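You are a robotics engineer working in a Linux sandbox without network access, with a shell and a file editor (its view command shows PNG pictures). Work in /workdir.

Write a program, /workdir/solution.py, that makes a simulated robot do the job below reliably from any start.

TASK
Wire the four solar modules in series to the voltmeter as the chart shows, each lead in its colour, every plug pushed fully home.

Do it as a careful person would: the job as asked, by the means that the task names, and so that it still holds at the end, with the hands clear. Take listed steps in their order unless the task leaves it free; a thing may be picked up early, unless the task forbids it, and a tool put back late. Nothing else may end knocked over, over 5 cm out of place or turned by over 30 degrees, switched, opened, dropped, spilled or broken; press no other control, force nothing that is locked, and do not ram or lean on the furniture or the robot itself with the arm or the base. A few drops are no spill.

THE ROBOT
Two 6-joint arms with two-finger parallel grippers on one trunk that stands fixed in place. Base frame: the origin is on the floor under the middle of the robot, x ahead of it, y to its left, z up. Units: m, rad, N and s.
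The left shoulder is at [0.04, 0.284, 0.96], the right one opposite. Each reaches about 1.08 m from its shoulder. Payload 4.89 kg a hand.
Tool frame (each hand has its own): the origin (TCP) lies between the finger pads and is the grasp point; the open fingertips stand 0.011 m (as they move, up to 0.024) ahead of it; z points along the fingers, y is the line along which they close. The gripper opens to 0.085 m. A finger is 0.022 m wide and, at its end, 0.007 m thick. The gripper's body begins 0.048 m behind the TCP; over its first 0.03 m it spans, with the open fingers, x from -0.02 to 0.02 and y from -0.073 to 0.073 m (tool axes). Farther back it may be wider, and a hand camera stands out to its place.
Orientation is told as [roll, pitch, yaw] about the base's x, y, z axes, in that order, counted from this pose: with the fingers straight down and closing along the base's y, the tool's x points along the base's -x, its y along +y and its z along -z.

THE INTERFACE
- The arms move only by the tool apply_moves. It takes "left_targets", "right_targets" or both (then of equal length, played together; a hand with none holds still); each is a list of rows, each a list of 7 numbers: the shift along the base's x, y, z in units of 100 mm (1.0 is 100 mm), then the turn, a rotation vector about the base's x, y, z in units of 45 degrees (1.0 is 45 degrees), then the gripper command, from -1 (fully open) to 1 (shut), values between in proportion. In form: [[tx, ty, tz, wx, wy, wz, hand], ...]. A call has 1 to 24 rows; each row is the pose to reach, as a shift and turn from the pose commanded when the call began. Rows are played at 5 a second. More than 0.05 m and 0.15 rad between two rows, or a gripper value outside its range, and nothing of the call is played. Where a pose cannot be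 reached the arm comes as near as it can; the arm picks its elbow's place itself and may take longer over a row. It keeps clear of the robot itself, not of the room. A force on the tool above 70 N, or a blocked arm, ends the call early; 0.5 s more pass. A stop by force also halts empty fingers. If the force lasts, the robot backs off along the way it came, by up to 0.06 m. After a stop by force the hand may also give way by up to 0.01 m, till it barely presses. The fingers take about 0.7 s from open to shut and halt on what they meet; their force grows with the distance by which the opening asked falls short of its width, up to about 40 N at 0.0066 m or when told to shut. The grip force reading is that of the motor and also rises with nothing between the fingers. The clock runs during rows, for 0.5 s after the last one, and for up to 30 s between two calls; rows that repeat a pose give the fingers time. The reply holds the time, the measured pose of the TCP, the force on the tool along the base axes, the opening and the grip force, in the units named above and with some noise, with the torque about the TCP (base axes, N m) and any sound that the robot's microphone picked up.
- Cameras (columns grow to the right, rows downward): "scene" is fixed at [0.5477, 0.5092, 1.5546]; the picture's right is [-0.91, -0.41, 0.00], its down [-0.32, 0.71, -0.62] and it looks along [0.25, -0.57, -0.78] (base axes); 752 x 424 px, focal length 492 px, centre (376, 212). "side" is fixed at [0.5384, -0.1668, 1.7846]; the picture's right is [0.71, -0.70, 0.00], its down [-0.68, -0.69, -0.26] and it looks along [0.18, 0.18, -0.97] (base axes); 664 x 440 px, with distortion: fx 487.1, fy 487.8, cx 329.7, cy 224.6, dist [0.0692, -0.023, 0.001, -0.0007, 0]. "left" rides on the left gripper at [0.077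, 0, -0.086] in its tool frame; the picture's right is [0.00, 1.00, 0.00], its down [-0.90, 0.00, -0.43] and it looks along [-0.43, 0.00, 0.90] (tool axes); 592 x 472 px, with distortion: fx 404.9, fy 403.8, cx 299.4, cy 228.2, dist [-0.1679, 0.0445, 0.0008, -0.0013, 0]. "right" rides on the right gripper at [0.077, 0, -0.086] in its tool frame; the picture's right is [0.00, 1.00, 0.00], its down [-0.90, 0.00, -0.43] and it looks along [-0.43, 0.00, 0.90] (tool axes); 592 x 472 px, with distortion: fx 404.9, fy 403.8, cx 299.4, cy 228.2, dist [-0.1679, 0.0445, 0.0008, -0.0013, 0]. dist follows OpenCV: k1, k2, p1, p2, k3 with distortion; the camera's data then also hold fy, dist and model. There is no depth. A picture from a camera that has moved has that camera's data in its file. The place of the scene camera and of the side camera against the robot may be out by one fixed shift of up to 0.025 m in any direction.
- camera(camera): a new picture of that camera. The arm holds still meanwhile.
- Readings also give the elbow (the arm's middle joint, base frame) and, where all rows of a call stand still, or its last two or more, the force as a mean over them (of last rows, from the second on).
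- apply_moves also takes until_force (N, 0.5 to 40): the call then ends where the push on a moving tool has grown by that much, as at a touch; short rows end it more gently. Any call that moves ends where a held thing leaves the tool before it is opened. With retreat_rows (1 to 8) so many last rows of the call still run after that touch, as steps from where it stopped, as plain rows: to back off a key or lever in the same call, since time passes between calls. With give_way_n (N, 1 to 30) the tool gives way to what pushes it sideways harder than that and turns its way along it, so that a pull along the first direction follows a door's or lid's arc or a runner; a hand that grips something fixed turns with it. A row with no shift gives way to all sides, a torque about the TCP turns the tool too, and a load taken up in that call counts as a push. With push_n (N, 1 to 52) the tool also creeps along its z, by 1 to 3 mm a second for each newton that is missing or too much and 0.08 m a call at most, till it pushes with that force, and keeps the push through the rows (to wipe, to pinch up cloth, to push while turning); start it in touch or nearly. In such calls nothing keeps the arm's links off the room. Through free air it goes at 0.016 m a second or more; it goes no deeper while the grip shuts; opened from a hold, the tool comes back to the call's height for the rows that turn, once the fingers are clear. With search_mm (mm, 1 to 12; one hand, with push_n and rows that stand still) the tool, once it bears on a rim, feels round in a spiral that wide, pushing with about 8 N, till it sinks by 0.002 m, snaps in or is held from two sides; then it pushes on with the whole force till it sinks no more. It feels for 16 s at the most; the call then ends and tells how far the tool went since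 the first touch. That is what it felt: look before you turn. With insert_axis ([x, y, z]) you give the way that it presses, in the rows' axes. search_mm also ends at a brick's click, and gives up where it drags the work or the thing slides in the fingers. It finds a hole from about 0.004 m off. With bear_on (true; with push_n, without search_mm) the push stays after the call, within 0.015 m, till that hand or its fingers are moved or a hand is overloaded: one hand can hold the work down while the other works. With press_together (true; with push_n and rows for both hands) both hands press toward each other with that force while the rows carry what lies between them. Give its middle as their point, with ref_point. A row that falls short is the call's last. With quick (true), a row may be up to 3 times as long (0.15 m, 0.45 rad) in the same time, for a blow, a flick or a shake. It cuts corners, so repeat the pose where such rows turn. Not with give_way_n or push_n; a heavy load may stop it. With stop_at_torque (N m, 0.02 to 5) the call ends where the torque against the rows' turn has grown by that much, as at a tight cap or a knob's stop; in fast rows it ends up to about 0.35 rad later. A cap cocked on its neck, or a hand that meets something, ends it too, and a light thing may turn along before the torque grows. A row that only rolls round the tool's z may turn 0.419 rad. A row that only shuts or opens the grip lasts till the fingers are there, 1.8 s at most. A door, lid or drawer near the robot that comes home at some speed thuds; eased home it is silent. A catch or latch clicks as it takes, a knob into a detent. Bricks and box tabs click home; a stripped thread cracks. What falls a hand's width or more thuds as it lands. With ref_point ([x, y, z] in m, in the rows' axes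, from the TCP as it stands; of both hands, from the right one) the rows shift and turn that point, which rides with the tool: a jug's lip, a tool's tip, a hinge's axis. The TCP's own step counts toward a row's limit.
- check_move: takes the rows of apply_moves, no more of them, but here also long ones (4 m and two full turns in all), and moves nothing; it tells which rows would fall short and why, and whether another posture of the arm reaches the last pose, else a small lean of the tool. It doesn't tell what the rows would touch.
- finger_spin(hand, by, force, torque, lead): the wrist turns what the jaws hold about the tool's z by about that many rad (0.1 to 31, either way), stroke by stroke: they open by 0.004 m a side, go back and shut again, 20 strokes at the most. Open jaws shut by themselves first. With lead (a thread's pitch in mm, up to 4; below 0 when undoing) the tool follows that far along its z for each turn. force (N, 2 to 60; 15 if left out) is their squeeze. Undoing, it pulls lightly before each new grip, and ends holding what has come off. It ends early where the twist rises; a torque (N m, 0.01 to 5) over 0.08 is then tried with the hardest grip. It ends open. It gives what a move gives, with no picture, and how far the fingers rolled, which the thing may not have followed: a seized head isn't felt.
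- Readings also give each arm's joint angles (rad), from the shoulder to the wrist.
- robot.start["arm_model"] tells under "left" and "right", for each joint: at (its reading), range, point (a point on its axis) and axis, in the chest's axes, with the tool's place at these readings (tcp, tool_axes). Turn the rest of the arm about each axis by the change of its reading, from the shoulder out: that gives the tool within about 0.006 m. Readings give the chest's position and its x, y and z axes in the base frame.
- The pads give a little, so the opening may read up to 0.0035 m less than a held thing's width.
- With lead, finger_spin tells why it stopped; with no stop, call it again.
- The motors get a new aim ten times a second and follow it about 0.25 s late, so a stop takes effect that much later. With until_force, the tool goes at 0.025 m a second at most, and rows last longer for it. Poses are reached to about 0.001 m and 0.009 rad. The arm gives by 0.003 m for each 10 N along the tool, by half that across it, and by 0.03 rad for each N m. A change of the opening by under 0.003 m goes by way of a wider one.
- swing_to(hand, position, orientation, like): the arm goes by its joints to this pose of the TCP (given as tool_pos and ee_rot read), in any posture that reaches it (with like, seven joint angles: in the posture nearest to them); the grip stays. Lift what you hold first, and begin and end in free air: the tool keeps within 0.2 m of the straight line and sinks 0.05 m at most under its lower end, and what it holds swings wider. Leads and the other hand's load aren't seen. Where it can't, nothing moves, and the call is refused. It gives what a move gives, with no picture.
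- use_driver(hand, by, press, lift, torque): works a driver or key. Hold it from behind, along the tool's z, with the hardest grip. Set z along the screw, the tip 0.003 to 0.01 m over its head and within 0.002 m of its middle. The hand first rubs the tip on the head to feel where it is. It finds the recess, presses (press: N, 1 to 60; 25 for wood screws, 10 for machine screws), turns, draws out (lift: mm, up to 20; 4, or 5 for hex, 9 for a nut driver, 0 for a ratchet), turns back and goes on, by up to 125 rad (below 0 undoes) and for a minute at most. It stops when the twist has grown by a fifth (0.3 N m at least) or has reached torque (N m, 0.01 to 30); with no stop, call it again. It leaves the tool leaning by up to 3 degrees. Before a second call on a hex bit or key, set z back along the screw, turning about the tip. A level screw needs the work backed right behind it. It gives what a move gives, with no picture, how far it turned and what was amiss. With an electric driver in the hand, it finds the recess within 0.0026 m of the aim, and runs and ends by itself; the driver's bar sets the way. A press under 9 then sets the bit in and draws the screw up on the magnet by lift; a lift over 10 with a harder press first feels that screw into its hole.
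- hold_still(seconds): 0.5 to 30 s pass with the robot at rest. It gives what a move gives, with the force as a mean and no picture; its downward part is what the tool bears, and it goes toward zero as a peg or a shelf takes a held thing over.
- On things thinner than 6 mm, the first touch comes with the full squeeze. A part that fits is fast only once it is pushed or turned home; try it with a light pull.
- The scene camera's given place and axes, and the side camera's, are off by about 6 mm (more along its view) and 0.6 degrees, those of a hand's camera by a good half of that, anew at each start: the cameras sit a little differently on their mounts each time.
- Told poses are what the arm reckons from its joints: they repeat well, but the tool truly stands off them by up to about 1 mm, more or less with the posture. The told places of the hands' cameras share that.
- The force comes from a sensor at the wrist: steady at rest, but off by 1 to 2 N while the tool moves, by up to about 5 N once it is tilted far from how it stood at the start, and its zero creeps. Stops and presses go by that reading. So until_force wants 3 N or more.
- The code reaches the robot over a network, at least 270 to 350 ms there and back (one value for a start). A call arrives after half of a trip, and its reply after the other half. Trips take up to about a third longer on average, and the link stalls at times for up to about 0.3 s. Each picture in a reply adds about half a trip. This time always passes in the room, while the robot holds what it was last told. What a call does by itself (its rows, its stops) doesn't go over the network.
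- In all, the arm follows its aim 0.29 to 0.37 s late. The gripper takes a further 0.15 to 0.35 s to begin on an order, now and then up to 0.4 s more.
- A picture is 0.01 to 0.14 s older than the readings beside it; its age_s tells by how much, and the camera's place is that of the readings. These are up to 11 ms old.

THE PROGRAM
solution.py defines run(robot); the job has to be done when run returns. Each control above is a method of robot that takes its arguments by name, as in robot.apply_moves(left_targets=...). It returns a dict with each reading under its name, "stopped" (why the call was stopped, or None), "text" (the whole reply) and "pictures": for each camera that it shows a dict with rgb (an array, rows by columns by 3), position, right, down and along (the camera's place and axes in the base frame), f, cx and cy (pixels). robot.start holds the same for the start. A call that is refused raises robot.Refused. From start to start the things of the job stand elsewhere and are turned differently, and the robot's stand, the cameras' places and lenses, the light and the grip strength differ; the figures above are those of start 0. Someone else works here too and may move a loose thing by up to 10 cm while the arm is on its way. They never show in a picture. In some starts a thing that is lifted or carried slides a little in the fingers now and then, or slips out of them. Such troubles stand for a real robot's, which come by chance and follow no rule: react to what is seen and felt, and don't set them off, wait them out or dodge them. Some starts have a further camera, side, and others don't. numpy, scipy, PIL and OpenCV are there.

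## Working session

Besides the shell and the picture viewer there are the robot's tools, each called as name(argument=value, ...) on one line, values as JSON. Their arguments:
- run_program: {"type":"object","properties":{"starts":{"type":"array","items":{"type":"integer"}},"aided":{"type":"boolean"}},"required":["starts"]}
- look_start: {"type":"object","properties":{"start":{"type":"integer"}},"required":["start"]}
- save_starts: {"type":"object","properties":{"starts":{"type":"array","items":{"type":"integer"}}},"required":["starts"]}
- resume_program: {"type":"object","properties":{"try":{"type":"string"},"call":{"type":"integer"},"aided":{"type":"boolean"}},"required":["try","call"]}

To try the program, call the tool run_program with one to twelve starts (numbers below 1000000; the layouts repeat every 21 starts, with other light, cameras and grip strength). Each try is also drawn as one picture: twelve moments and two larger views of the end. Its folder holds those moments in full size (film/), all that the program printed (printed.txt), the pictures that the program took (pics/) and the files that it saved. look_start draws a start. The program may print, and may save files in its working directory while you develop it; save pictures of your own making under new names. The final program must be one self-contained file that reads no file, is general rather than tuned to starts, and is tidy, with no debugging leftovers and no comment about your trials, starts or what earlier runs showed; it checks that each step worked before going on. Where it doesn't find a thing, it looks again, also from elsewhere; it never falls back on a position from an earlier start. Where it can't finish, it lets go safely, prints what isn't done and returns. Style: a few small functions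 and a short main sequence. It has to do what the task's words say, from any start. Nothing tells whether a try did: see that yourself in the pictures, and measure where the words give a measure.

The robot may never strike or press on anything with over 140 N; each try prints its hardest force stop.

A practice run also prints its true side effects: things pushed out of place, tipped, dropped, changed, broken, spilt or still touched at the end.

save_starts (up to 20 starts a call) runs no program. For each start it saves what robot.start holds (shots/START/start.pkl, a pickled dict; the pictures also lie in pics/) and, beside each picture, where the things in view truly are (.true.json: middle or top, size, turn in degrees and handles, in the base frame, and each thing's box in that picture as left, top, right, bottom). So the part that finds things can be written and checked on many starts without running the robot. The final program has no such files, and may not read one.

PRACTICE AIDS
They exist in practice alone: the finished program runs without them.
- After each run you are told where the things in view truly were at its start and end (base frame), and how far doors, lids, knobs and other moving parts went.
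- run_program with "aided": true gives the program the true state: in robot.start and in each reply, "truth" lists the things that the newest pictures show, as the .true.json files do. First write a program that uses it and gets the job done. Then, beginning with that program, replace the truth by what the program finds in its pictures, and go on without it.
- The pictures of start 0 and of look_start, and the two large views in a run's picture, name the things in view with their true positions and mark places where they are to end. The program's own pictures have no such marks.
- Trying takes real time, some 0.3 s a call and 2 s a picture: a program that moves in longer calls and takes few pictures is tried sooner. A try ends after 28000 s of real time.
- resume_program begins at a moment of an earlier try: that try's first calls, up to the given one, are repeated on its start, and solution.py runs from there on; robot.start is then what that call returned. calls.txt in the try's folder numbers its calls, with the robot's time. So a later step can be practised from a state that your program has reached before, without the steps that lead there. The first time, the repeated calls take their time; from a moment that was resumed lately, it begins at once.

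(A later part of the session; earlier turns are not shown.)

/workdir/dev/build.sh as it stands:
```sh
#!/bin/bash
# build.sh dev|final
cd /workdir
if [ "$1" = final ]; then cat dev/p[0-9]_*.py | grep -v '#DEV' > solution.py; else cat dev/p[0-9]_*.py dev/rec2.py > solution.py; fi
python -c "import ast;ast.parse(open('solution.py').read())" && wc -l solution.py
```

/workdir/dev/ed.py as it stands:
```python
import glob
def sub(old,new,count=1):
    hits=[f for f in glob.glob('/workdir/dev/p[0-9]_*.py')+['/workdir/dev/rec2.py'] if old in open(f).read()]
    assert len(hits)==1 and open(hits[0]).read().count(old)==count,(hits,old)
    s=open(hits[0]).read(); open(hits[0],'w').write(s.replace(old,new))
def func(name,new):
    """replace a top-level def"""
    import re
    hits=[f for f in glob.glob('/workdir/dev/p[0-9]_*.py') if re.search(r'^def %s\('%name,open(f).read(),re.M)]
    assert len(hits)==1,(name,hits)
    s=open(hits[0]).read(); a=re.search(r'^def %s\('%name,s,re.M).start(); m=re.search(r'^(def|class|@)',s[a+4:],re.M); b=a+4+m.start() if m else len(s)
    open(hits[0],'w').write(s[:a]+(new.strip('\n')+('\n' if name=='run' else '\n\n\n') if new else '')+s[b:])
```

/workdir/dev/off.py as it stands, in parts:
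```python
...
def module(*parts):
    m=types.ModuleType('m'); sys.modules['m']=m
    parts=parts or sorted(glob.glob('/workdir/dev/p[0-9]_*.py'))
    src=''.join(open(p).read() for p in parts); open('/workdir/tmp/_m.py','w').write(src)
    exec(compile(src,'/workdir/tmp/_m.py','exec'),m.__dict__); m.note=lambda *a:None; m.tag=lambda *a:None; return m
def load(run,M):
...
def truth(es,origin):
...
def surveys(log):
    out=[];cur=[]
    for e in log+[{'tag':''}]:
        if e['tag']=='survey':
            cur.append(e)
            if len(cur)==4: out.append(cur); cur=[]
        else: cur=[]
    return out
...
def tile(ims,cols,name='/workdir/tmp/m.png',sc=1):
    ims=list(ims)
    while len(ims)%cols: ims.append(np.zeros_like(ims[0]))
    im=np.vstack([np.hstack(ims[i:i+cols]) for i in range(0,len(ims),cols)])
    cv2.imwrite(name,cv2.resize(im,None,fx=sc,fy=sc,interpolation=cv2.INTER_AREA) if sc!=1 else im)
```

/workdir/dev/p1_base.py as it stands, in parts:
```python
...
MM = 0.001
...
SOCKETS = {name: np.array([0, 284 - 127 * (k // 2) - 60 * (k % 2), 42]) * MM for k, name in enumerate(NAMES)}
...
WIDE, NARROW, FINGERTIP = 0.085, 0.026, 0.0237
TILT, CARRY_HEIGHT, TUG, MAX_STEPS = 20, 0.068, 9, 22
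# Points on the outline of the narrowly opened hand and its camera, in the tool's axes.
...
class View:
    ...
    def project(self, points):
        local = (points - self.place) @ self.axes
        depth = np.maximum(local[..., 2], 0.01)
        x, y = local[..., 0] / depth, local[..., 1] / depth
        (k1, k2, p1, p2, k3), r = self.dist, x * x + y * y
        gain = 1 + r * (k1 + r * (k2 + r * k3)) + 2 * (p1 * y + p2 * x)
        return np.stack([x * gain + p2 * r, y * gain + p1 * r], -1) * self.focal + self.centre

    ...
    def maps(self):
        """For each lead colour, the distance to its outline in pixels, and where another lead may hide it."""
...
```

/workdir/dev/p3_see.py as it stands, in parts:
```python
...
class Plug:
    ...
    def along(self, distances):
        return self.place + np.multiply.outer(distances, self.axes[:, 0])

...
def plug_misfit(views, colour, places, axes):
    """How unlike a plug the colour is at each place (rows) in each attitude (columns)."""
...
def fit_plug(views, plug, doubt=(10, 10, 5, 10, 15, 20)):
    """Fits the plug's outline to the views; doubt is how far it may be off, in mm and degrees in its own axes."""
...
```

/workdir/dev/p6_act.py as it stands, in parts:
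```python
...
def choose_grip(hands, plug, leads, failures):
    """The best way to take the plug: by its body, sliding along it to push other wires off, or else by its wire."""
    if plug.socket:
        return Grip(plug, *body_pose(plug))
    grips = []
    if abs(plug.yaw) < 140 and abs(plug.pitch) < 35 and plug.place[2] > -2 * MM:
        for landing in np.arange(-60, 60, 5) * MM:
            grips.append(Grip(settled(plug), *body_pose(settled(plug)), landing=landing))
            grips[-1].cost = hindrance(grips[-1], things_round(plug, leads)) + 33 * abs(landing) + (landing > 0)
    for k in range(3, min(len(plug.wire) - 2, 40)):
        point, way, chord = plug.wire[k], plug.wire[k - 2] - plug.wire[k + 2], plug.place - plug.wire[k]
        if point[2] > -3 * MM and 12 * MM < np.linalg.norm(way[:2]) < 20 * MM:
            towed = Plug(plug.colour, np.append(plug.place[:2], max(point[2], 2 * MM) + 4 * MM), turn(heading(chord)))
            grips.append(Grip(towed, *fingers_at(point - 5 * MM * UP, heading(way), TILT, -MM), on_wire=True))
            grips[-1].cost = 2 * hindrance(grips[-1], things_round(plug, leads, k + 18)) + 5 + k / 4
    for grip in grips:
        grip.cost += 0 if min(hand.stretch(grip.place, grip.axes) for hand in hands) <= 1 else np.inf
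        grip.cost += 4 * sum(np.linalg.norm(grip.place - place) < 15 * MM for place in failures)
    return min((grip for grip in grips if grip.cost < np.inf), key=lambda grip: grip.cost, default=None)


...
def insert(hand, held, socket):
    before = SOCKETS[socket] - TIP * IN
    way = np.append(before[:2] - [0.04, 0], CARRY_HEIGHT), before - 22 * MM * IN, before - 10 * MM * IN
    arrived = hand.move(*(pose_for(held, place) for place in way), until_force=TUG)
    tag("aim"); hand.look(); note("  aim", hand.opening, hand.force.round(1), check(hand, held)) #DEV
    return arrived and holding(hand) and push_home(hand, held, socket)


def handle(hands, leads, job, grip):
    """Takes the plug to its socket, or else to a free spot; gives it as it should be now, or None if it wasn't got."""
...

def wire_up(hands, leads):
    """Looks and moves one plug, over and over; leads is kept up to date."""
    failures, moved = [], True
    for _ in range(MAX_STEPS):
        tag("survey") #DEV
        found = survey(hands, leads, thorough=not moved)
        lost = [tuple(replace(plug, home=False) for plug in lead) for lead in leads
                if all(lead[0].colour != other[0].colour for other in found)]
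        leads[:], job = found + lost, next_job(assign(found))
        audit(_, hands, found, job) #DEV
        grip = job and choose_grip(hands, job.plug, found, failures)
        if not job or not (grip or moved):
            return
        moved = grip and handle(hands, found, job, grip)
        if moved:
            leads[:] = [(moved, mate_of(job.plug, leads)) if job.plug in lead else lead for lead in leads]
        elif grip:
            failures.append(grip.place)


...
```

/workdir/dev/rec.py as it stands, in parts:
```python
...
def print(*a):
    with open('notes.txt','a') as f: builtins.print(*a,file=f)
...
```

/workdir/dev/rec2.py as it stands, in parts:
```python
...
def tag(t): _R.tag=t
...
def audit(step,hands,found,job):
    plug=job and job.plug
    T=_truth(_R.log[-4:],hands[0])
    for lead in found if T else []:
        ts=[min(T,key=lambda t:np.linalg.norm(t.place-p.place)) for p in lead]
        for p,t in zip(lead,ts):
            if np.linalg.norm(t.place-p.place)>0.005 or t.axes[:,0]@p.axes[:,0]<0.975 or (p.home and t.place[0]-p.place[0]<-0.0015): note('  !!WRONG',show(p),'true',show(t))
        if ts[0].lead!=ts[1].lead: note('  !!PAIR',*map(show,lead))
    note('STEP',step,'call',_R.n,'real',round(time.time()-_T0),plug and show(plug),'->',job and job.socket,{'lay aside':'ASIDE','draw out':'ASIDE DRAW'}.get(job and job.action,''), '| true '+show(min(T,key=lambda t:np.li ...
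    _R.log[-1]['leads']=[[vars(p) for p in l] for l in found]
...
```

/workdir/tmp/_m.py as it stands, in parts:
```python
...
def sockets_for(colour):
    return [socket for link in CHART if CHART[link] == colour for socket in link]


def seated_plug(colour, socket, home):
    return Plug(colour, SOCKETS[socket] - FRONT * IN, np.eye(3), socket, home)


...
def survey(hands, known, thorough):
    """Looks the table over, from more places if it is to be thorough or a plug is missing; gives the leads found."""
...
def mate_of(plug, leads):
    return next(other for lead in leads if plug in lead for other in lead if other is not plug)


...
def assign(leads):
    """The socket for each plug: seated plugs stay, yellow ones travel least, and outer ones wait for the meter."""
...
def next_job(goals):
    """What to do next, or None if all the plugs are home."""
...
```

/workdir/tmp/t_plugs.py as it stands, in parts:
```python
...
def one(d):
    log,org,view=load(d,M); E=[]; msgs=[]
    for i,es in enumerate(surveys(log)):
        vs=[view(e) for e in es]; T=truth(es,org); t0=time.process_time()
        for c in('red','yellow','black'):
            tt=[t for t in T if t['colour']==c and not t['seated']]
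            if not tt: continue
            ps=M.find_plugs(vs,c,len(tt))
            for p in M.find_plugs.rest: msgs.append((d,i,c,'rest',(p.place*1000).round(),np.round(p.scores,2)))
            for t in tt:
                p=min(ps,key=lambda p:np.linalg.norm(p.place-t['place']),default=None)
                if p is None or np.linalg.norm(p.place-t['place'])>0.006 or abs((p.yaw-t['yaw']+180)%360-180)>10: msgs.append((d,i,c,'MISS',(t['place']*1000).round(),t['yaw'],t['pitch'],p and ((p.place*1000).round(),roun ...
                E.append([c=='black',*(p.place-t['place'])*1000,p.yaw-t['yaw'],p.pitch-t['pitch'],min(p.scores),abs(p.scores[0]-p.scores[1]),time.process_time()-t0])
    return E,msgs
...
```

```bash
cd /workdir && export OMP_NUM_THREADS=1 OPENBLAS_NUM_THREADS=1 && python - <<'E'
import sys; sys.path.insert(0,'dev')
from ed import *
func('wire_up','''
def wire_up(hands, leads):
    """Looks and moves one plug, over and over; leads is kept as it was last seen."""
    known, failures, moved = [], [], True
    for step in range(MAX_STEPS + 1):
        tag("survey") #DEV
        leads[:] = survey(hands, known, thorough=not moved)
        known = leads + [lead for lead in known if all(lead[0].colour != other[0].colour for other in leads)]
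        job = next_job(assign(leads))
        audit(step, hands, leads, job) #DEV
        grip = job and choose_grip(hands, job.plug, leads, failures)
        if not job or not (grip or moved) or step == MAX_STEPS:
            return
        moved = grip and handle(hands, leads, job, grip)
        if moved:
            known = [(moved, mate_of(job.plug, leads)) if job.plug in lead else lead for lead in known]
        elif grip:
            failures.append(grip.place)
''')
sub("20, 0.068, 9, 22","20, 0.068, 9, 30")
E
sed -i "s/ps=M.find_plugs(vs,c,len(tt))/ps=M.find_plugs(vs,c,len(tt),[M.Plug(c,t['place'],np.eye(3)) for t in T if t['colour']==c and t['seated']])/" tmp/t_plugs.py
time python tmp/t_plugs.py 'runs/009*' | cut -c1-200 | tail -50
```

```text
runs/009_start35 4 yellow rest [-172.  139.    5.] [2.12 3.56]
runs/009_start9 3 black MISS [-127. -366.    6.] -34.0 0 (array([-125., -366.,    1.]), -34, array([0.33, 2.32]))
runs/009_start9 5 black MISS [-127. -366.    6.] -34.0 0 (array([-125., -366.,    0.]), -34, array([0.37, 2.91]))
runs/009_start9 6 black MISS [-127. -366.    6.] -35.0 0 (array([-125., -365.,    1.]), -34, array([0.32, 2.83]))
runs/009_start9 7 black MISS [-127. -366.    6.] -35.0 0 (array([-125., -366.,    0.]), -34, array([0.31, 2.93]))
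472
[[ -1.92  -1.    -2.87  -3.14 -16.42   0.01   1.34   0.83]
 [ -1.28  -0.39  -1.58  -1.74 -12.81   0.03   1.6    0.91]
 [ -0.69   0.02  -0.2   -0.74  -5.09   0.07   2.12   1.24]
 [ -0.19   0.51   0.4    0.02  -1.32   0.15   2.58   1.96]
 [  0.29   1.02   1.     0.92   0.28   0.34   2.79   2.58]
 [  1.87   1.42   1.71   2.39   2.34   0.56   2.89   2.99]
 [  2.39   1.75   3.62   3.21   4.34   1.07   3.08   3.35]]
124
[[ -1.41  -0.97  -5.    -3.83 -12.68   0.04   1.23   0.84]
 [ -1.06  -0.61  -4.55  -3.06  -8.79   0.1    1.24   0.98]
 [ -0.32  -0.13  -3.4   -1.34  -6.42   0.2    1.54   1.82]
 [  0.36   0.5   -2.47  -0.4   -3.96   0.29   2.03   2.4 ]
 [  1.26   1.05  -1.59   0.65  -1.13   0.43   2.64   3.1 ]
 [  1.81   1.56  -0.68   1.35   1.61   0.65   2.8    3.66]
 [  1.9    1.72  -0.24   1.62   4.67   0.82   2.85   3.8 ]]
real	2m11.981s
user	4m4.745s
sys	0m1.945s
```

```bash
cd /workdir && python - <<'E'
import sys; sys.path.insert(0,'dev')
from ed import *
sub("abs(plug.pitch) < 35 and plug.place[2] > -2 * MM","abs(plug.pitch) < 35 and plug.place[2] > -4 * MM")
sub("np.linalg.norm(t.place-p.place)>0.005 or t.axes[:,0]@p.axes[:,0]<0.975 or (p.home and t.place[0]-p.place[0]<-0.0015)","np.linalg.norm(t.along(0.004)-p.along(0.004))>0.008 or abs(t.axes[:,0]@p.axes[:,0])<0.95 or (p.home and t.place[0]-p.place[0]<-0.0015)")
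E
dev/build.sh dev
```

```text
845 solution.py
```

run_program(starts=[38,40,37,23,25,27,33,36,26,29], aided=true)

```text
start 38: the program ran to its end; ended at 644 s after 226 calls; force stops 0; side effects: none; picture: runs/010_start38/film.png
truly, at the start (base frame, m): red lead middle [0.728, 0.208, 0.743]; red plug middle [0.822, 0.294, 0.746], turned -66.0 degrees; red plug middle [0.855, 0.221, 0.746], turned -66.0 degrees; yellow lead middle [0.695, 0.053, 0.743]; yellow plug middle [0.781, 0.149, 0.746], turned -57.0 degrees; yellow plug middle [0.819, 0.079, 0.746], turned -62.0 degrees; yellow lead middle [0.671, -0.069, 0.743]; yellow plug middle [0.792, -0.018, 0.746], turned -82.0 degrees; yellow plug middle [0.791, -0.095, 0.746], turned -88.0 degrees; yellow lead middle [0.684, -0.204, 0.743]; yellow plug middle [0.795, -0.14, 0.746], turned -78.0 degrees; yellow plug middle [0.811, -0.218, 0.746], turned -78.0 degrees; black lead middle [0.754, -0.447, 0.743]; black plug middle [0.835, -0.348, 0.746], turned -57.0 degrees; black plug middle [0.878, -0.415, 0.746], turned -57.0 degrees
truly, at the end (base frame, m): red lead middle [0.795, 0.132, 0.769]; red plug middle [0.886, 0.0, 0.782], turned -90.0 degrees; red plug middle [0.886, 0.254, 0.782], turned -90.0 degrees; yellow lead middle [0.773, 0.13, 0.761]; yellow plug middle [0.886, 0.194, 0.782], turned -90.0 degrees; yellow plug middle [0.886, 0.127, 0.782], turned -90.0 degrees; yellow lead middle [0.774, -0.029, 0.76]; yellow plug middle [0.886, 0.067, 0.782], turned -90.0 degrees; yellow plug middle [0.886, -0.127, 0.782], turned -90.0 degrees; yellow lead middle [0.767, -0.217, 0.759]; yellow plug middle [0.886, -0.187, 0.782], turned -90.0 degrees; yellow plug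 middle [0.886, -0.254, 0.782], turned -90.0 degrees; black lead middle [0.793, -0.188, 0.77]; black plug middle [0.886, -0.314, 0.782], turned -90.0 degrees; black plug middle [0.886, -0.06, 0.782], turned -90.0 degrees

start 40: the program ran to its end; ended at 744 s after 255 calls; force stops 0; side effects: none; picture: runs/010_start40/film.png
truly, at the start (base frame, m): red lead middle [0.757, 0.373, 0.743]; red plug middle [0.883, 0.355, 0.746], turned -116.0 degrees; red plug middle [0.847, 0.284, 0.746], turned -116.0 degrees; yellow lead middle [0.727, 0.235, 0.743]; yellow plug middle [0.854, 0.218, 0.746], turned -116.0 degrees; yellow plug middle [0.819, 0.146, 0.746], turned -116.0 degrees; yellow lead middle [0.723, 0.041, 0.743]; yellow plug middle [0.838, 0.097, 0.746], turned -82.0 degrees; yellow plug middle [0.848, 0.018, 0.746], turned -82.0 degrees; yellow lead middle [0.638, -0.046, 0.743]; yellow plug middle [0.765, -0.035, 0.746], turned -103.0 degrees; yellow plug middle [0.747, -0.113, 0.746], turned -103.0 degrees; black lead middle [0.687, -0.305, 0.743]; black plug middle [0.807, -0.261, 0.746], turned -88.0 degrees; black plug middle [0.809, -0.341, 0.746], turned -88.0 degrees
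truly, at the end (base frame, m): red lead middle [0.792, 0.128, 0.771]; red plug middle [0.886, 0.0, 0.782], turned -90.0 degrees; red plug middle [0.886, 0.254, 0.782], turned -90.0 degrees; yellow lead middle [0.768, 0.155, 0.76]; yellow plug middle [0.886, 0.194, 0.782], turned -90.0 degrees; yellow plug middle [0.886, 0.127, 0.782], turned -90.0 degrees; yellow lead middle [0.774, -0.031, 0.761]; yellow plug middle [0.886, 0.067, 0.782], turned -90.0 degrees; yellow plug middle [0.886, -0.127, 0.782], turned -90.0 degrees; yellow lead middle [0.772, -0.192, 0.761]; yellow plug middle [0.886, -0.187, 0.782], turned -90.0 degrees; yellow plug middle [0.886, -0.254, 0.782], turned -90.0 degrees; black lead middle [0.792, -0.192, 0.77]; black plug middle [0.886, -0.314, 0.782], turned -90.0 degrees; black plug middle [0.886, -0.06, 0.782], turned -90.0 degrees

start 37: the program ran to its end; ended at 732 s after 241 calls; force stops 0; side effects: none; picture: runs/010_start37/film.png
truly, at the start (base frame, m): red lead middle [0.603, 0.157, 0.742]; red plug middle [0.714, 0.219, 0.746], turned -79.0 degrees; red plug middle [0.729, 0.141, 0.746], turned -79.0 degrees; yellow lead middle [0.716, 0.192, 0.748]; yellow plug middle [0.841, 0.209, 0.746], turned -101.0 degrees; yellow plug middle [0.825, 0.131, 0.746], turned -101.0 degrees; yellow lead middle [0.726, 0.062, 0.743]; yellow plug middle [0.85, 0.095, 0.746], turned -94.0 degrees; yellow plug middle [0.845, 0.015, 0.746], turned -94.0 degrees; yellow lead middle [0.683, -0.104, 0.743]; yellow plug middle [0.806, -0.138, 0.746], turned -124.0 degrees; yellow plug middle [0.762, -0.205, 0.746], turned -124.0 degrees; black lead middle [0.673, -0.272, 0.743]; black plug middle [0.8, -0.261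, 0.746], turned -104.0 degrees; black plug middle [0.781, -0.339, 0.746], turned -104.0 degrees
truly, at the end (base frame, m): red lead middle [0.829, 0.108, 0.771]; red plug middle [0.886, 0.0, 0.782], turned -90.0 degrees; red plug middle [0.886, 0.254, 0.782], turned -90.0 degrees; yellow lead middle [0.787, 0.117, 0.763]; yellow plug middle [0.886, 0.194, 0.782], turned -90.0 degrees; yellow plug middle [0.886, 0.127, 0.782], turned -90.0 degrees; yellow lead middle [0.775, -0.032, 0.76]; yellow plug middle [0.886, 0.067, 0.782], turned -90.0 degrees; yellow plug middle [0.886, -0.127, 0.782], turned -90.0 degrees; yellow lead middle [0.778, -0.182, 0.762]; yellow plug middle [0.886, -0.187, 0.782], turned -90.0 degrees; yellow plug middle [0.886, -0.254, 0.782], turned -90.0 degrees; black lead middle [0.799, -0.189, 0.768]; black plug middle [0.886, -0.314, 0.782], turned -90.0 degrees; black plug middle [0.886, -0.06, 0.782], turned -90.0 degrees

start 23: the program ran to its end; ended at 725 s after 243 calls; force stops 0; side effects: none; picture: runs/010_start23/film.png
truly, at the start (base frame, m): red lead middle [0.574, 0.174, 0.738]; red plug middle [0.694, 0.216, 0.746], turned -90.0 degrees; red plug middle [0.695, 0.136, 0.747], turned -90.0 degrees; yellow lead middle [0.702, 0.111, 0.743]; yellow plug middle [0.823, 0.136, 0.746], turned -93.0 degrees; yellow plug middle [0.819, 0.056, 0.746], turned -93.0 degrees; yellow lead middle [0.671, -0.082, 0.743]; yellow plug middle [0.779, -0.014, 0.746], turned -76.0 degrees; yellow plug middle [0.798, -0.092, 0.746], turned -79.0 degrees; yellow lead middle [0.67, -0.153, 0.744]; yellow plug middle [0.798, -0.14, 0.746], turned -99.0 degrees; yellow plug middle [0.779, -0.219, 0.746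], turned -104.0 degrees; black lead middle [0.591, -0.319, 0.741]; black plug middle [0.711, -0.273, 0.746], turned -87.0 degrees; black plug middle [0.715, -0.353, 0.746], turned -87.0 degrees
truly, at the end (base frame, m): red lead middle [0.789, 0.123, 0.766]; red plug middle [0.886, 0.0, 0.782], turned -90.0 degrees; red plug middle [0.886, 0.254, 0.782], turned -90.0 degrees; yellow lead middle [0.782, 0.139, 0.761]; yellow plug middle [0.886, 0.194, 0.782], turned -90.0 degrees; yellow plug middle [0.886, 0.127, 0.782], turned -90.0 degrees; yellow lead middle [0.783, -0.047, 0.758]; yellow plug middle [0.886, 0.067, 0.782], turned -90.0 degrees; yellow plug middle [0.886, -0.127, 0.782], turned -90.0 degrees; yellow lead middle [0.783, -0.177, 0.759]; yellow plug middle [0.886, -0.187, 0.782], turned -90.0 degrees; yellow plug middle [0.886, -0.254, 0.782], turned -90.0 degrees; black lead middle [0.792, -0.186, 0.771]; black plug middle [0.886, -0.314, 0.782], turned -90.0 degrees; black plug middle [0.886, -0.06, 0.782], turned -90.0 degrees

start 25: the program ran to its end; ended at 692 s after 232 calls; force stops 0; side effects: none; picture: runs/010_start25/film.png
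truly, at the start (base frame, m): red lead middle [0.599, 0.258, 0.742]; red plug middle [0.723, 0.288, 0.746], turned -95.0 degrees; red plug middle [0.716, 0.208, 0.746], turned -95.0 degrees; yellow lead middle [0.696, 0.1, 0.743]; yellow plug middle [0.823, 0.121, 0.746], turned -99.0 degrees; yellow plug middle [0.81, 0.042, 0.746], turned -99.0 degrees; yellow lead middle [0.718, -0.144, 0.743]; yellow plug middle [0.84, -0.106, 0.746], turned -92.0 degrees; yellow plug middle [0.839, -0.186, 0.746], turned -91.0 degrees; yellow lead middle [0.625, -0.149, 0.743]; yellow plug middle [0.749, -0.117, 0.747], turned -92.0 degrees; yellow plug middle [0.744, -0.195, 0.746], turned -93.0 degrees; black lead middle [0.671, -0.262, 0.743]; black plug middle [0.795, -0.294, 0.746], turned -123.0 degrees; black plug middle [0.752, -0.362, 0.746], turned -123.0 degrees
truly, at the end (base frame, m): red lead middle [0.789, 0.12, 0.765]; red plug middle [0.886, 0.0, 0.782], turned -90.0 degrees; red plug middle [0.886, 0.254, 0.782], turned -90.0 degrees; yellow lead middle [0.785, 0.126, 0.76]; yellow plug middle [0.886, 0.194, 0.782], turned -90.0 degrees; yellow plug middle [0.886, 0.127, 0.782], turned -90.0 degrees; yellow lead middle [0.804, -0.05, 0.765]; yellow plug middle [0.886, -0.127, 0.782], turned -90.0 degrees; yellow plug middle [0.886, 0.066, 0.782], turned -90.0 degrees; yellow lead middle [0.789, -0.169, 0.763]; yellow plug middle [0.886, -0.187, 0.782], turned -90.0 degrees; yellow plug middle [0.886, -0.254, 0.782], turned -90.0 degrees; black lead middle [0.794, -0.185, 0.772]; black plug middle [0.886, -0.314, 0.782], turned -90.0 degrees; black plug middle [0.886, -0.06, 0.782], turned -90.0 degrees

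start 27: the program ran to its end; ended at 749 s after 258 calls; force stops 0; side effects: none; picture: runs/010_start27/film.png
truly, at the start (base frame, m): red lead middle [0.665, 0.188, 0.743]; red plug middle [0.785, 0.232, 0.746], turned -88.0 degrees; red plug middle [0.787, 0.152, 0.746], turned -88.0 degrees; yellow lead middle [0.625, -0.07, 0.743]; yellow plug middle [0.735, -0.005, 0.746], turned -78.0 degrees; yellow plug middle [0.752, -0.083, 0.746], turned -78.0 degrees; yellow lead middle [0.708, -0.172, 0.743]; yellow plug middle [0.842, -0.151, 0.746], turned -101.0 degrees; yellow plug middle [0.812, -0.233, 0.746], turned -91.0 degrees; yellow lead middle [0.723, -0.243, 0.744]; yellow plug middle [0.841, -0.194, 0.746], turned -86.0 degrees; yellow plug middle [0.847, -0.273, 0.746], turned -86.0 degrees; black lead middle [0.715, -0.43, 0.743]; black plug middle [0.828, -0.37, 0.746], turned -80.0 degrees; black plug middle [0.841, -0.449, 0.746], turned -80.0 degrees
truly, at the end (base frame, m): red lead middle [0.795, 0.082, 0.77]; red plug middle [0.886, -0.05, 0.782], turned -90.0 degrees; red plug middle [0.886, 0.204, 0.782], turned -90.0 degrees; yellow lead middle [0.774, 0.079, 0.761]; yellow plug middle [0.886, 0.144, 0.782], turned -90.0 degrees; yellow plug middle [0.886, 0.076, 0.782], turned -90.0 degrees; yellow lead middle [0.804, -0.097, 0.764]; yellow plug middle [0.886, -0.177, 0.782], turned -90.0 degrees; yellow plug middle [0.886, 0.016, 0.782], turned -90.0 degrees; yellow lead middle [0.793, -0.215, 0.763]; yellow plug middle [0.886, -0.237, 0.782], turned -90.0 degrees; yellow plug middle [0.886, -0.304, 0.782], turned -90.0 degrees; black lead middle [0.794, -0.238, 0.77]; black plug middle [0.886,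 -0.364, 0.782], turned -90.0 degrees; black plug middle [0.886, -0.11, 0.782], turned -90.0 degrees

start 33: the program ran to its end; ended at 569 s after 194 calls; force stops 0; side effects: none; picture: runs/010_start33/film.png
truly, at the start (base frame, m): red lead middle [0.743, 0.325, 0.743]; red plug middle [0.87, 0.313, 0.746], turned -114.0 degrees; red plug middle [0.838, 0.24, 0.746], turned -114.0 degrees; yellow lead middle [0.726, -0.004, 0.743]; yellow plug middle [0.841, 0.054, 0.746], turned -82.0 degrees; yellow plug middle [0.852, -0.025, 0.746], turned -82.0 degrees; yellow lead middle [0.687, -0.034, 0.743]; yellow plug middle [0.808, 0.009, 0.746], turned -88.0 degrees; yellow plug middle [0.81, -0.071, 0.746], turned -88.0 degrees; yellow lead middle [0.663, -0.132, 0.743]; yellow plug middle [0.79, -0.152, 0.746], turned -117.0 degrees; yellow plug middle [0.753, -0.223, 0.746], turned -117.0 degrees; black lead middle [0.677, -0.354, 0.743]; black plug middle [0.798, -0.312, 0.746], turned -89.0 degrees; black plug middle [0.799, -0.392, 0.746], turned -89.0 degrees
truly, at the end (base frame, m): red lead middle [0.792, 0.131, 0.77]; red plug middle [0.886, 0.0, 0.782], turned -90.0 degrees; red plug middle [0.886, 0.254, 0.782], turned -90.0 degrees; yellow lead middle [0.773, 0.13, 0.761]; yellow plug middle [0.886, 0.194, 0.782], turned -90.0 degrees; yellow plug middle [0.886, 0.127, 0.782], turned -90.0 degrees; yellow lead middle [0.774, -0.03, 0.761]; yellow plug middle [0.886, 0.067, 0.782], turned -90.0 degrees; yellow plug middle [0.886, -0.127, 0.782], turned -90.0 degrees; yellow lead middle [0.77, -0.2, 0.76]; yellow plug middle [0.886, -0.187, 0.782], turned -90.0 degrees; yellow plug middle [0.886, -0.254, 0.782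], turned -90.0 degrees; black lead middle [0.79, -0.191, 0.776]; black plug middle [0.886, -0.314, 0.782], turned -90.0 degrees; black plug middle [0.886, -0.06, 0.782], turned -90.0 degrees

start 36: the program ran to its end; ended at 599 s after 209 calls; force stops 0; side effects: none; picture: runs/010_start36/film.png
truly, at the start (base frame, m): red lead middle [0.699, 0.323, 0.743]; red plug middle [0.824, 0.349, 0.746], turned -97.0 degrees; red plug middle [0.815, 0.269, 0.746], turned -97.0 degrees; yellow lead middle [0.713, 0.147, 0.743]; yellow plug middle [0.814, 0.226, 0.746], turned -70.0 degrees; yellow plug middle [0.841, 0.151, 0.746], turned -70.0 degrees; yellow lead middle [0.704, -0.002, 0.743]; yellow plug middle [0.798, 0.085, 0.746], turned -65.0 degrees; yellow plug middle [0.831, 0.013, 0.746], turned -65.0 degrees; yellow lead middle [0.619, -0.029, 0.743]; yellow plug middle [0.731, 0.035, 0.747], turned -80.0 degrees; yellow plug middle [0.745, -0.045, 0.746], turned -74.0 degrees; black lead middle [0.733, -0.231, 0.743]; black plug middle [0.858, -0.205, 0.746], turned -97.0 degrees; black plug middle [0.849, -0.284, 0.746], turned -97.0 degrees
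truly, at the end (base frame, m): red lead middle [0.792, 0.177, 0.771]; red plug middle [0.886, 0.05, 0.782], turned -90.0 degrees; red plug middle [0.886, 0.304, 0.782], turned -90.0 degrees; yellow lead middle [0.768, 0.204, 0.76]; yellow plug middle [0.886, 0.244, 0.782], turned -90.0 degrees; yellow plug middle [0.886, 0.176, 0.782], turned -90.0 degrees; yellow lead middle [0.774, 0.019, 0.761]; yellow plug middle [0.886, 0.117, 0.782], turned -90.0 degrees; yellow plug middle [0.886, -0.077, 0.782], turned -90.0 degrees; yellow lead middle [0.774, -0.14, 0.761]; yellow plug middle [0.886, -0.137, 0.782], turned -90.0 degrees; yellow plug middle [0.886, -0.204, 0.782], turned -90.0 degrees; black lead middle [0.794, -0.142, 0.769]; black plug middle [0.886, -0.264, 0.782], turned -90.0 degrees; black plug middle [0.886, -0.01, 0.782], turned -90.0 degrees

start 26: the program ran to its end; ended at 586 s after 197 calls; force stops 0; side effects: none; picture: runs/010_start26/film.png
truly, at the start (base frame, m): red lead middle [0.712, 0.144, 0.743]; red plug middle [0.799, 0.238, 0.746], turned -61.0 degrees; red plug middle [0.837, 0.168, 0.746], turned -61.0 degrees; yellow lead middle [0.739, 0.028, 0.743]; yellow plug middle [0.857, 0.078, 0.746], turned -85.0 degrees; yellow plug middle [0.864, -0.002, 0.746], turned -85.0 degrees; yellow lead middle [0.739, -0.064, 0.743]; yellow plug middle [0.866, -0.049, 0.746], turned -102.0 degrees; yellow plug middle [0.85, -0.127, 0.746], turned -102.0 degrees; yellow lead middle [0.685, -0.189, 0.743]; yellow plug middle [0.812, -0.208, 0.746], turned -116.0 degrees; yellow plug middle [0.776, -0.279, 0.746], turned -116.0 degrees; black lead middle [0.664, -0.472, 0.743]; black plug middle [0.782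, -0.422, 0.746], turned -85.0 degrees; black plug middle [0.788, -0.501, 0.746], turned -85.0 degrees
truly, at the end (base frame, m): red lead middle [0.794, 0.032, 0.77]; red plug middle [0.886, -0.1, 0.782], turned -90.0 degrees; red plug middle [0.886, 0.154, 0.782], turned -90.0 degrees; yellow lead middle [0.774, 0.028, 0.762]; yellow plug middle [0.886, 0.094, 0.782], turned -90.0 degrees; yellow plug middle [0.886, 0.027, 0.782], turned -90.0 degrees; yellow lead middle [0.775, -0.13, 0.761]; yellow plug middle [0.886, -0.033, 0.782], turned -90.0 degrees; yellow plug middle [0.886, -0.227, 0.782], turned -90.0 degrees; yellow lead middle [0.772, -0.292, 0.761]; yellow plug middle [0.886, -0.287, 0.782], turned -90.0 degrees; yellow plug middle [0.886, -0.354, 0.782], turned -90.0 degrees; black lead middle [0.791, -0.292, 0.77]; black plug middle [0.886, -0.414, 0.782], turned -90.0 degrees; black plug middle [0.886, -0.16, 0.782], turned -90.0 degrees

start 29: the program ran to its end; ended at 566 s after 194 calls; force stops 0; side effects: none; picture: runs/010_start29/film.png
truly, at the start (base frame, m): red lead middle [0.73, 0.266, 0.743]; red plug middle [0.818, 0.358, 0.746], turned -62.0 degrees; red plug middle [0.856, 0.288, 0.746], turned -62.0 degrees; yellow lead middle [0.635, 0.044, 0.743]; yellow plug middle [0.762, 0.048, 0.746], turned -106.0 degrees; yellow plug middle [0.74, -0.029, 0.746], turned -107.0 degrees; yellow lead middle [0.734, 0.05, 0.743]; yellow plug middle [0.859, 0.076, 0.746], turned -96.0 degrees; yellow plug middle [0.851, -0.003, 0.746], turned -96.0 degrees; yellow lead middle [0.7, -0.171, 0.743]; yellow plug middle [0.814, -0.113, 0.746], turned -81.0 degrees; yellow plug middle [0.826, -0.192, 0.746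], turned -81.0 degrees; black lead middle [0.737, -0.336, 0.743]; black plug middle [0.862, -0.309, 0.746], turned -96.0 degrees; black plug middle [0.853, -0.389, 0.746], turned -96.0 degrees
truly, at the end (base frame, m): red lead middle [0.797, 0.131, 0.769]; red plug middle [0.886, 0.0, 0.782], turned -90.0 degrees; red plug middle [0.886, 0.254, 0.782], turned -90.0 degrees; yellow lead middle [0.775, -0.031, 0.761]; yellow plug middle [0.886, 0.067, 0.782], turned -90.0 degrees; yellow plug middle [0.886, -0.127, 0.782], turned -90.0 degrees; yellow lead middle [0.774, 0.128, 0.762]; yellow plug middle [0.886, 0.194, 0.782], turned -90.0 degrees; yellow plug middle [0.886, 0.126, 0.782], turned -90.0 degrees; yellow lead middle [0.77, -0.198, 0.761]; yellow plug middle [0.886, -0.187, 0.782], turned -90.0 degrees; yellow plug middle [0.886, -0.254, 0.782], turned -90.0 degrees; black lead middle [0.79, -0.192, 0.773]; black plug middle [0.886, -0.314, 0.782], turned -90.0 degrees; black plug middle [0.886, -0.06, 0.782], turned -90.0 degrees
```

```bash
cd /workdir && python tmp/brief.py $(cd runs; ls -d 010*) | grep -v "left at .*0.01[23]" | grep -v "> V[+-] ASIDE" | cut -c1-170
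```

```text
== 010_start23
STEP 9 call 173 yellow [-35, -58, 8] yaw 38 pitch -1  -> 3+   
      way in 0 right WIRE 5.8 
      grip 0.003 [-0.2 0.4 2.5] [-0.1 -0.2 6.6] 
      [call 179 t=521.4] ["stopped in row 4 (right hand): touch] 
      left at yellow [-79.0, -59.9, 6.5] yaw 0 pitch 0 0.003
STEP 10 call 187 yellow [-61, -49, 12] yaw 27 pitch -18  -> 3+   
      aim 0.0129 [-0. -0.3 -0.3] true-off [-0.3 -2.1 4.2] tip [-1.7 -2.1 -5.5] yaw 0 pitch -17 
      [call 195 t=567.5] ["stopped in row 12 (right hand): touch] 
      touched 2.2 [-1.3 0. 0.2] 
      [call 196 t=579.7] ['the right tool went since the first touch: [0.0055, 0.0013, 0.0047]', 'stopped in row 1 (right hand): it sank and bears again, or is held from 
      [call 197 t=582.1] ["stopped in row 7 (right hand): touch] 
      push [8.7 0. ] [-1.5 -0.9 -0.6] False
   plain 1:1+ 3:4- 4:1- 5:2+ 6:4+ 7:3- 8:2- 11:V+ 12:V- 13:None
== 010_start25
STEP 5 call 107 yellow [-61, -155, 6] yaw -0 pitch -2  -> 3+ ASIDE  
STEP 7 call 139 yellow [-140, -97, 6] yaw 17 pitch 0  -> 3-   
      way in 20 right 4.5 
      push [23.3 0. ] [-20.5 -2.1 2.7] False 
      [call 152 t=438.6] ["stopped in row 10 (right hand): touch] 
      push [20.1 1. ] [-2.5 -0.4 1.6] False
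STEP 8 call 164 yellow [-70, -35, 7] yaw 51 pitch -2  -> 2-   
      way in 15 right 1.5
   plain 1:1+ 2:4- 3:1- 4:2+ 6:4+ 9:3+ 10:V+ 11:V- 12:None
== 010_start26
STEP 0 call 24 red [-63, 296, 7] yaw 29 pitch -4  -> 1+   
      aim 0.0129 [-0.5 -0.3 0.2] true-off [-0.8 1.5 0.4] tip [-0.8 1.5 0.4] yaw 0 pitch 0 
      [call 32 t=65.3] ["stopped in row 11 (left hand): touch] 
      touched 0.8 [-0. -0.6 -0.5] 
      [call 33 t=73.2] ['the left tool went since the first touch: [0.0061, -0.0002, 0.0002]', 'heard: snap', 'stopped in row 1 (left hand): it sank and bears again, or i
      [call 34 t=75.4] ["stopped in row 7 (left hand): touch]
STEP 2 call 59 yellow [-44, 207, 7] yaw 5 pitch -2  -> 1-   
      aim 0.0129 [-0.7 -0.6 0.1] true-off [-0.2 1.9 0. ] tip [-0.2 1.9 0. ] yaw 0 pitch 0 
      [call 67 t=179.9] ["stopped in row 11 (left hand): touch] 
      touched 0.1 [-1.9 -0.5 -0.5] 
      [call 68 t=184.9] ['the left tool went since the first touch: [0.0176, -0.0019, 0.0]', 'heard: snap', 'stopped in row 1 (left hand): it sank and bears again, or is 
      [call 69 t=187.0] ["stopped in row 6 (left hand): touch]
STEP 7 call 145 yellow [-35, 79, 7] yaw 18 pitch -1  -> 2-   
      aim 0.0129 [-0.7 -0.2 -0.9] true-off [-0.1 2. 0.4] tip [-0.1 2. 1.5] yaw 0 pitch 2 
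      [call 153 t=441.7] ["stopped in row 11 (left hand): touch] 
      touched -0.1 [-2.1 -0.9 -1.2] 
      [call 154 t=448.5] ['the left tool went since the first touch: [0.0068, -0.0001, 0.0004]', 'heard: snap', 'stopped in row 1 (left hand): it sank and bears again, or
      [call 155 t=450.8] ["stopped in row 7 (left hand): touch]
   plain 1:4- 3:2+ 4:4+ 5:3- 6:3+ 8:V+ 9:V- 10:None
== 010_start27
STEP 5 call 107 yellow [-88, -153, 5] yaw 0 pitch -3  -> 3+ ASIDE  
STEP 12 call 224 black [-18, -30, 42] yaw 0 pitch 0 ('V-', False) -> V-   
      draw back 
      [call 228 t=675.7] ['heard: pop']
STEP 13 call 241 black [-17, -30, 42] yaw 0 pitch 0 ('V-', False) -> V-   
      draw back 
      [call 245 t=723.5] ['heard: pop']
   plain 1:1+ 2:4- 3:1- 4:2+ 6:4+ 7:3- 8:2- 9:3+ 10:V+ 11:V- 14:None
== 010_start29
   plain 0:1+ 1:4- 2:1- 3:2+ 4:4+ 5:3- 6:3+ 7:2- 8:V+ 9:V- 10:None
== 010_start33
   plain 0:1+ 1:4- 2:1- 3:2+ 4:4+ 5:3- 6:2- 7:3+ 8:V+ 9:V- 10:None
== 010_start36
   plain 0:1+ 2:4- 3:1- 4:2+ 5:4+ 6:3- 7:3+ 8:2- 9:V+ 10:V- 11:None
== 010_start37
STEP 4 call 88 yellow [-51, 125, 6] yaw -5 pitch -0  -> 2- ASIDE  
STEP 6 call 120 yellow [-71, 258, 7] yaw -56 pitch -1  -> 1-   
      way in -25 left 0.8 
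      draw back
STEP 10 call 189 yellow [-101, 94, 5] yaw 39 pitch 1  -> 2-   
      way in -15 left 0.5 
      draw back
   plain 1:1+ 3:4- 5:2+ 7:4+ 8:3- 9:3+ 11:V+ 12:V- 13:None
== 010_start38
STEP 10 call 192 black [-19, -387, 4] yaw 7 pitch -6  -> V-   
      [call 198 t=566.0] ["stopped in row 3 (right hand): touch] 
   plain 1:1+ 2:4- 3:1- 4:2+ 5:4+ 6:3- 7:2- 8:3+ 9:V+ 11:V- 12:None
== 010_start40
STEP 0 call 24 red [-52, 316, 6] yaw -25 pitch -3  -> 1+   
      aim 0.0129 [-0.4 0.5 -0.8] true-off [1.4 0.7 0.1] tip [1.3 0.7 3. ] yaw 0 pitch 5 
      [call 32 t=61.0] ["stopped in row 10 (left hand): touch] 
      touched -0.8 [-0.8 -0.2 -1. ] 
      [call 33 t=67.0] ['the left tool went since the first touch: [0.0133, -0.0009, -0.0013]', 'stopped in row 1 (left hand): it sank and bears again, or is held from tw
STEP 3 call 74 yellow [-63, 126, 7] yaw 7 pitch -2  -> 2- ASIDE  
      [call 79 t=208.6] ['stopped in row 4 (left hand): the held thing left the tool'] 
      left at yellow [-63.1, 126.8, 6.5] yaw 0 pitch 0 0.0
STEP 4 call 87 yellow [-58, 128, 7] yaw 10 pitch 1  -> 2- ASIDE  
STEP 11 call 204 red [-15, 387, 5] yaw -7 pitch -8  -> V+   
      [call 210 t=606.1] ["stopped in row 3 (left hand): touch] 
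   plain 2:4- 5:2+ 6:1- 7:4+ 8:3- 9:3+ 10:2- 12:V+ 13:V- 14:None
```

```bash
cd /workdir && export OMP_NUM_THREADS=1 OPENBLAS_NUM_THREADS=1 && sed -n '/^STEP 7/,/^STEP 8/p' runs/010_start25/notes.txt | cut -c1-200; cat > tmp/t_out.py <<'E'
import sys; sys.path.insert(0,'dev')
from off import *
from multiprocessing import Pool
M=module(); cv2.setNumThreads(1)
def one(d):
    log,org,view=load(d,M); E=[]
    for i,es in list(enumerate(surveys(log)))[-4:]:
        vs=[view(e) for e in es]; T=truth(es,org)
        for c in M.COLOURS:
            for s in M.sockets_for(c):
                w=M.seated_plug(c,s,True); there=any(t['colour']==c and np.linalg.norm(t['place']-w.place)<0.01 for t in T)
                m=M.plug_misfit(vs,c,w.along([-0.008,-0.004,0]),w.axes[None]).min()
                out=(w.place-M.fit_plug(vs,w,doubt=(6,1,1,0.1,1,1)).place)[0]*1000 if there else 0
                E.append((s,there,m,out,d,i))
    return E
if __name__=='__main__':
    R=sum(Pool(2).map(one,sorted(sum([glob.glob(a) for a in sys.argv[1:]],[])),1),[])
    for s in M.NAMES:
        a=np.array([e[2:4] for e in R if e[0]==s and e[1]]); b=[e[2] for e in R if e[0]==s and not e[1]]
        print(s,len(a),'misfit',np.percentile(a[:,0],[50,100]),'out',np.percentile(a[:,1],[0,10,50,90,100]),'empty',min(b,default=0))
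E
python tmp/t_out.py 'runs/009*' 'runs/010*'; python - <<'E'
import sys; sys.path.insert(0,'dev')
from off import *
M=module(); log,org,view=load('runs/010_start25',M)
ims=[cv2.imdecode(e['pic']['rgb'],1)[...,::-1] for e in log if 139<e['call']<160]
log,org,view=load('runs/010_start27',M); S=surveys(log)
for e in S[12]:
    v=view(e); u=v.project(M.SOCKETS['V-']-[0.015,0,0]); print(u)
    A=np.array([[6,0,296-6*u[0]],[0,6,236-6*u[1]]]); im=cv2.warpAffine(v.picture['rgb'][...,::-1],A,(592,472),flags=cv2.INTER_CUBIC)
    m=cv2.warpAffine(np.float32(v.maps['black'][0]),np.array([[3,0,296-6*u[0]-1.5],[0,3,236-6*u[1]-1.5]]),(592,472))
    im[np.abs(m)<0.1]=(0,255,0); ims.append(im)
tile(ims,3,sc=0.8)
E
```

```text
STEP 7 call 139 real 704 yellow [-140.8, -97.5, 6.1] yaw 17 pitch 0  -> 3-  | true yellow [-140.6, -98.1, 6.3] yaw 16 pitch 0 
  way in 20 right  4.5
  hover yellow [-141.3, -97.6, 6.5] yaw 16 pitch 0  0.0
  grip 0.0133 [ 0.3 -0.1 -0. ] [ 0.3 -0.3 -0.1]
  aim 0.0133 [-1.2 -0.4  0. ] true-off [-13.   -0.2   0.5] tip [-13.    0.4  -0.1] yaw 1 pitch -1
  push [23.3  0. ] [-20.5  -2.1   2.7] False
   [call 152 t=438.6] ["stopped in row 10 (right hand): the force on the tool changed by as much as was asked; the commanded pose now lies on the row's line, as far along as the tool got"]
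  push [20.1  1. ] [-2.5 -0.4  1.6] False
  push [19.8  2. ] [-2.5 -0.   1.3] True
  pairing [40.8 70.7]
STEP 8 call 164 real 853 yellow [-70.8, -35.4, 7.6] yaw 51 pitch -2  -> 2-  | true yellow [-70.3, -35.1, 7.3] yaw 51 pitch -4 
1+ 76 misfit [0.3  0.83] out [-2.34 -1.68 -0.98 -0.35  0.  ] empty 0
1- 76 misfit [0.06 0.25] out [-1.78 -1.   -0.36  0.08  0.44] empty 0
2+ 76 misfit [0.08 1.3 ] out [-0.31  0.45  1.11  1.67  2.37] empty 0
2- 68 misfit [0.27 0.38] out [-1.46 -0.93 -0.53  0.    0.53] empty 9.875085137272825
V+ 39 misfit [0.27 0.43] out [-1.65 -1.56 -1.12 -0.78 -0.68] empty 9.14382195199251
V- 22 misfit [2.06 2.6 ] out [-0.21  0.37  0.94  2.19  3.31] empty 9.251921136634191
3+ 69 misfit [0.06 0.42] out [-0.07  0.36  0.84  1.42  1.94] empty 10.0
3- 76 misfit [0.28 0.38] out [-1.49 -1.15 -0.71 -0.12  0.76] empty 0
4+ 76 misfit [0.22 0.56] out [0.14 0.68 1.19 1.69 2.34] empty 0
4- 76 misfit [0.95 1.89] out [-2.57 -1.82 -1.14 -0.47 -0.06] empty 0
[182.24 306.84]
[368.34 318.62]
[ 19.34 301.24]
[540.19 313.22]
```

View /workdir/tmp/m.png

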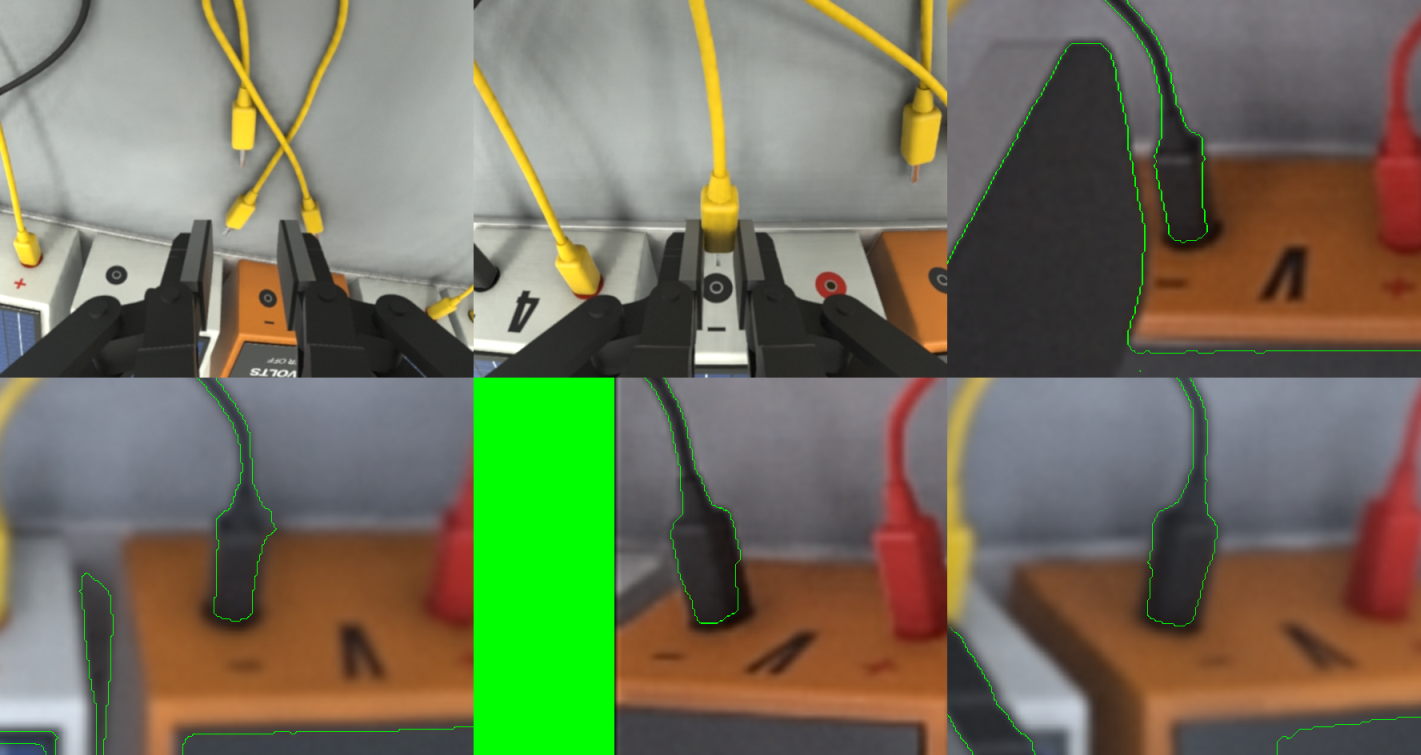

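```bash
cd /workdir && export OMP_NUM_THREADS=1 OPENBLAS_NUM_THREADS=1 && sed -i 's/\[-4:\]:/[-7:]:/' tmp/t_out.py && cat >> tmp/t_out.py <<'E'
    D={(e[0],e[4],e[5]):e[3] for e in R if e[1]}
    for s in M.NAMES:
        print(s,np.percentile([v-D[(k[0],k[1],k[2]-1)] for k,v in D.items() if k[0]==s and (k[0],k[1],k[2]-1) in D],[0,5,50,95,99,100]))
E
python tmp/t_out.py 'runs/009*' 'runs/010*' | tail -10; ls shots; python - <<'E'
import sys; sys.path.insert(0,'dev')
from off import *
M=module(); ims=[]; done=set()
for d in sorted(glob.glob('runs/00[89]*')+glob.glob('runs/010*')):
    k=int(d.split('start')[1])%21
    if k in done: continue
    done.add(k)
    log,org,view=load(d,M); vs=[view(e) for e in log[2:4]]
    s=''
    for n,p in M.SOCKETS.items():
        v=vs[0] if p[1]>0 else vs[1]; u=v.project(p+[0,0.006,0]); c=v.picture['rgb'][int(u[1]+.5),int(u[0]+.5)].astype(int); s+='+' if c[0]-c[1]>35 else '-'
    print(k,s,end='; ')
    st=pickle.load(open('shots/%d/start.pkl'%k,'rb'))['pictures']['scene']
    ys=np.arange(0.3,-0.3,-0.002); ts=np.arange(0.36,0.0,-0.002); Y,T=np.meshgrid(ys,ts); P=np.stack([0.19+0.3*T,Y,T],-1)+org-st['position']
    L=P@np.array([st['right'],st['down'],st['along']]).T; im=cv2.remap(st['rgb'],np.float32(L[...,0]/L[...,2]*st['f']+st['cx']),np.float32(L[...,1]/L[...,2]*st['f']+st['cy']),cv2.INTER_CUBIC)
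    ims.append(im[...,::-1])
tile(ims,6)
E
```

```text
1+ [-0.66 -0.43  0.02  0.44  0.55  0.6 ]
1- [-0.71 -0.57 -0.03  0.37  0.56  0.69]
2+ [-1.09 -0.64 -0.05  0.66  0.81  0.94]
2- [-0.8  -0.55  0.02  0.55  0.8   0.82]
V+ [-0.93 -0.09  0.13  0.67  0.86  0.91]
V- [-0.67 -0.64 -0.23  0.12  0.14  0.15]
3+ [-0.86 -0.59  0.07  0.76  0.88  0.92]
3- [-0.98 -0.69 -0.02  0.59  0.73  0.9 ]
4+ [-0.62 -0.51 -0.    0.45  0.6   0.62]
4- [-1.43 -0.72  0.02  0.72  0.99  1.31]
0
1
10
11
12
13
14
15
16
17
18
19
2
20
3
4
5
6
7
8
9
0 +-+-+-+-+-; 1 +-+-+-+-+-; 14 +-+-+-+-+-; 18 +-+-+-+-+-; 3 +-+-+-+-+-; 4 +-+-+-+-+-; 6 +-+-+-+-+-; 7 +-+-+-+-+-; 10 +-+-+-+-+-; 11 +-+-+-+-+-; 13 +-+-+-+-+-; 17 +-+-+-+-+-; 19 +-+-+-+-+-; 20 +-+-+-+-+-; 9 +-+-+-+-+-; 2 +-+-+-+-+-; 5 +-+-+-+-+-; 8 +-+-+-+-+-; 12 +-+-+-+-+-; 15 +-+-+-+-+-; 16 +-+-+-+-+-; 
```

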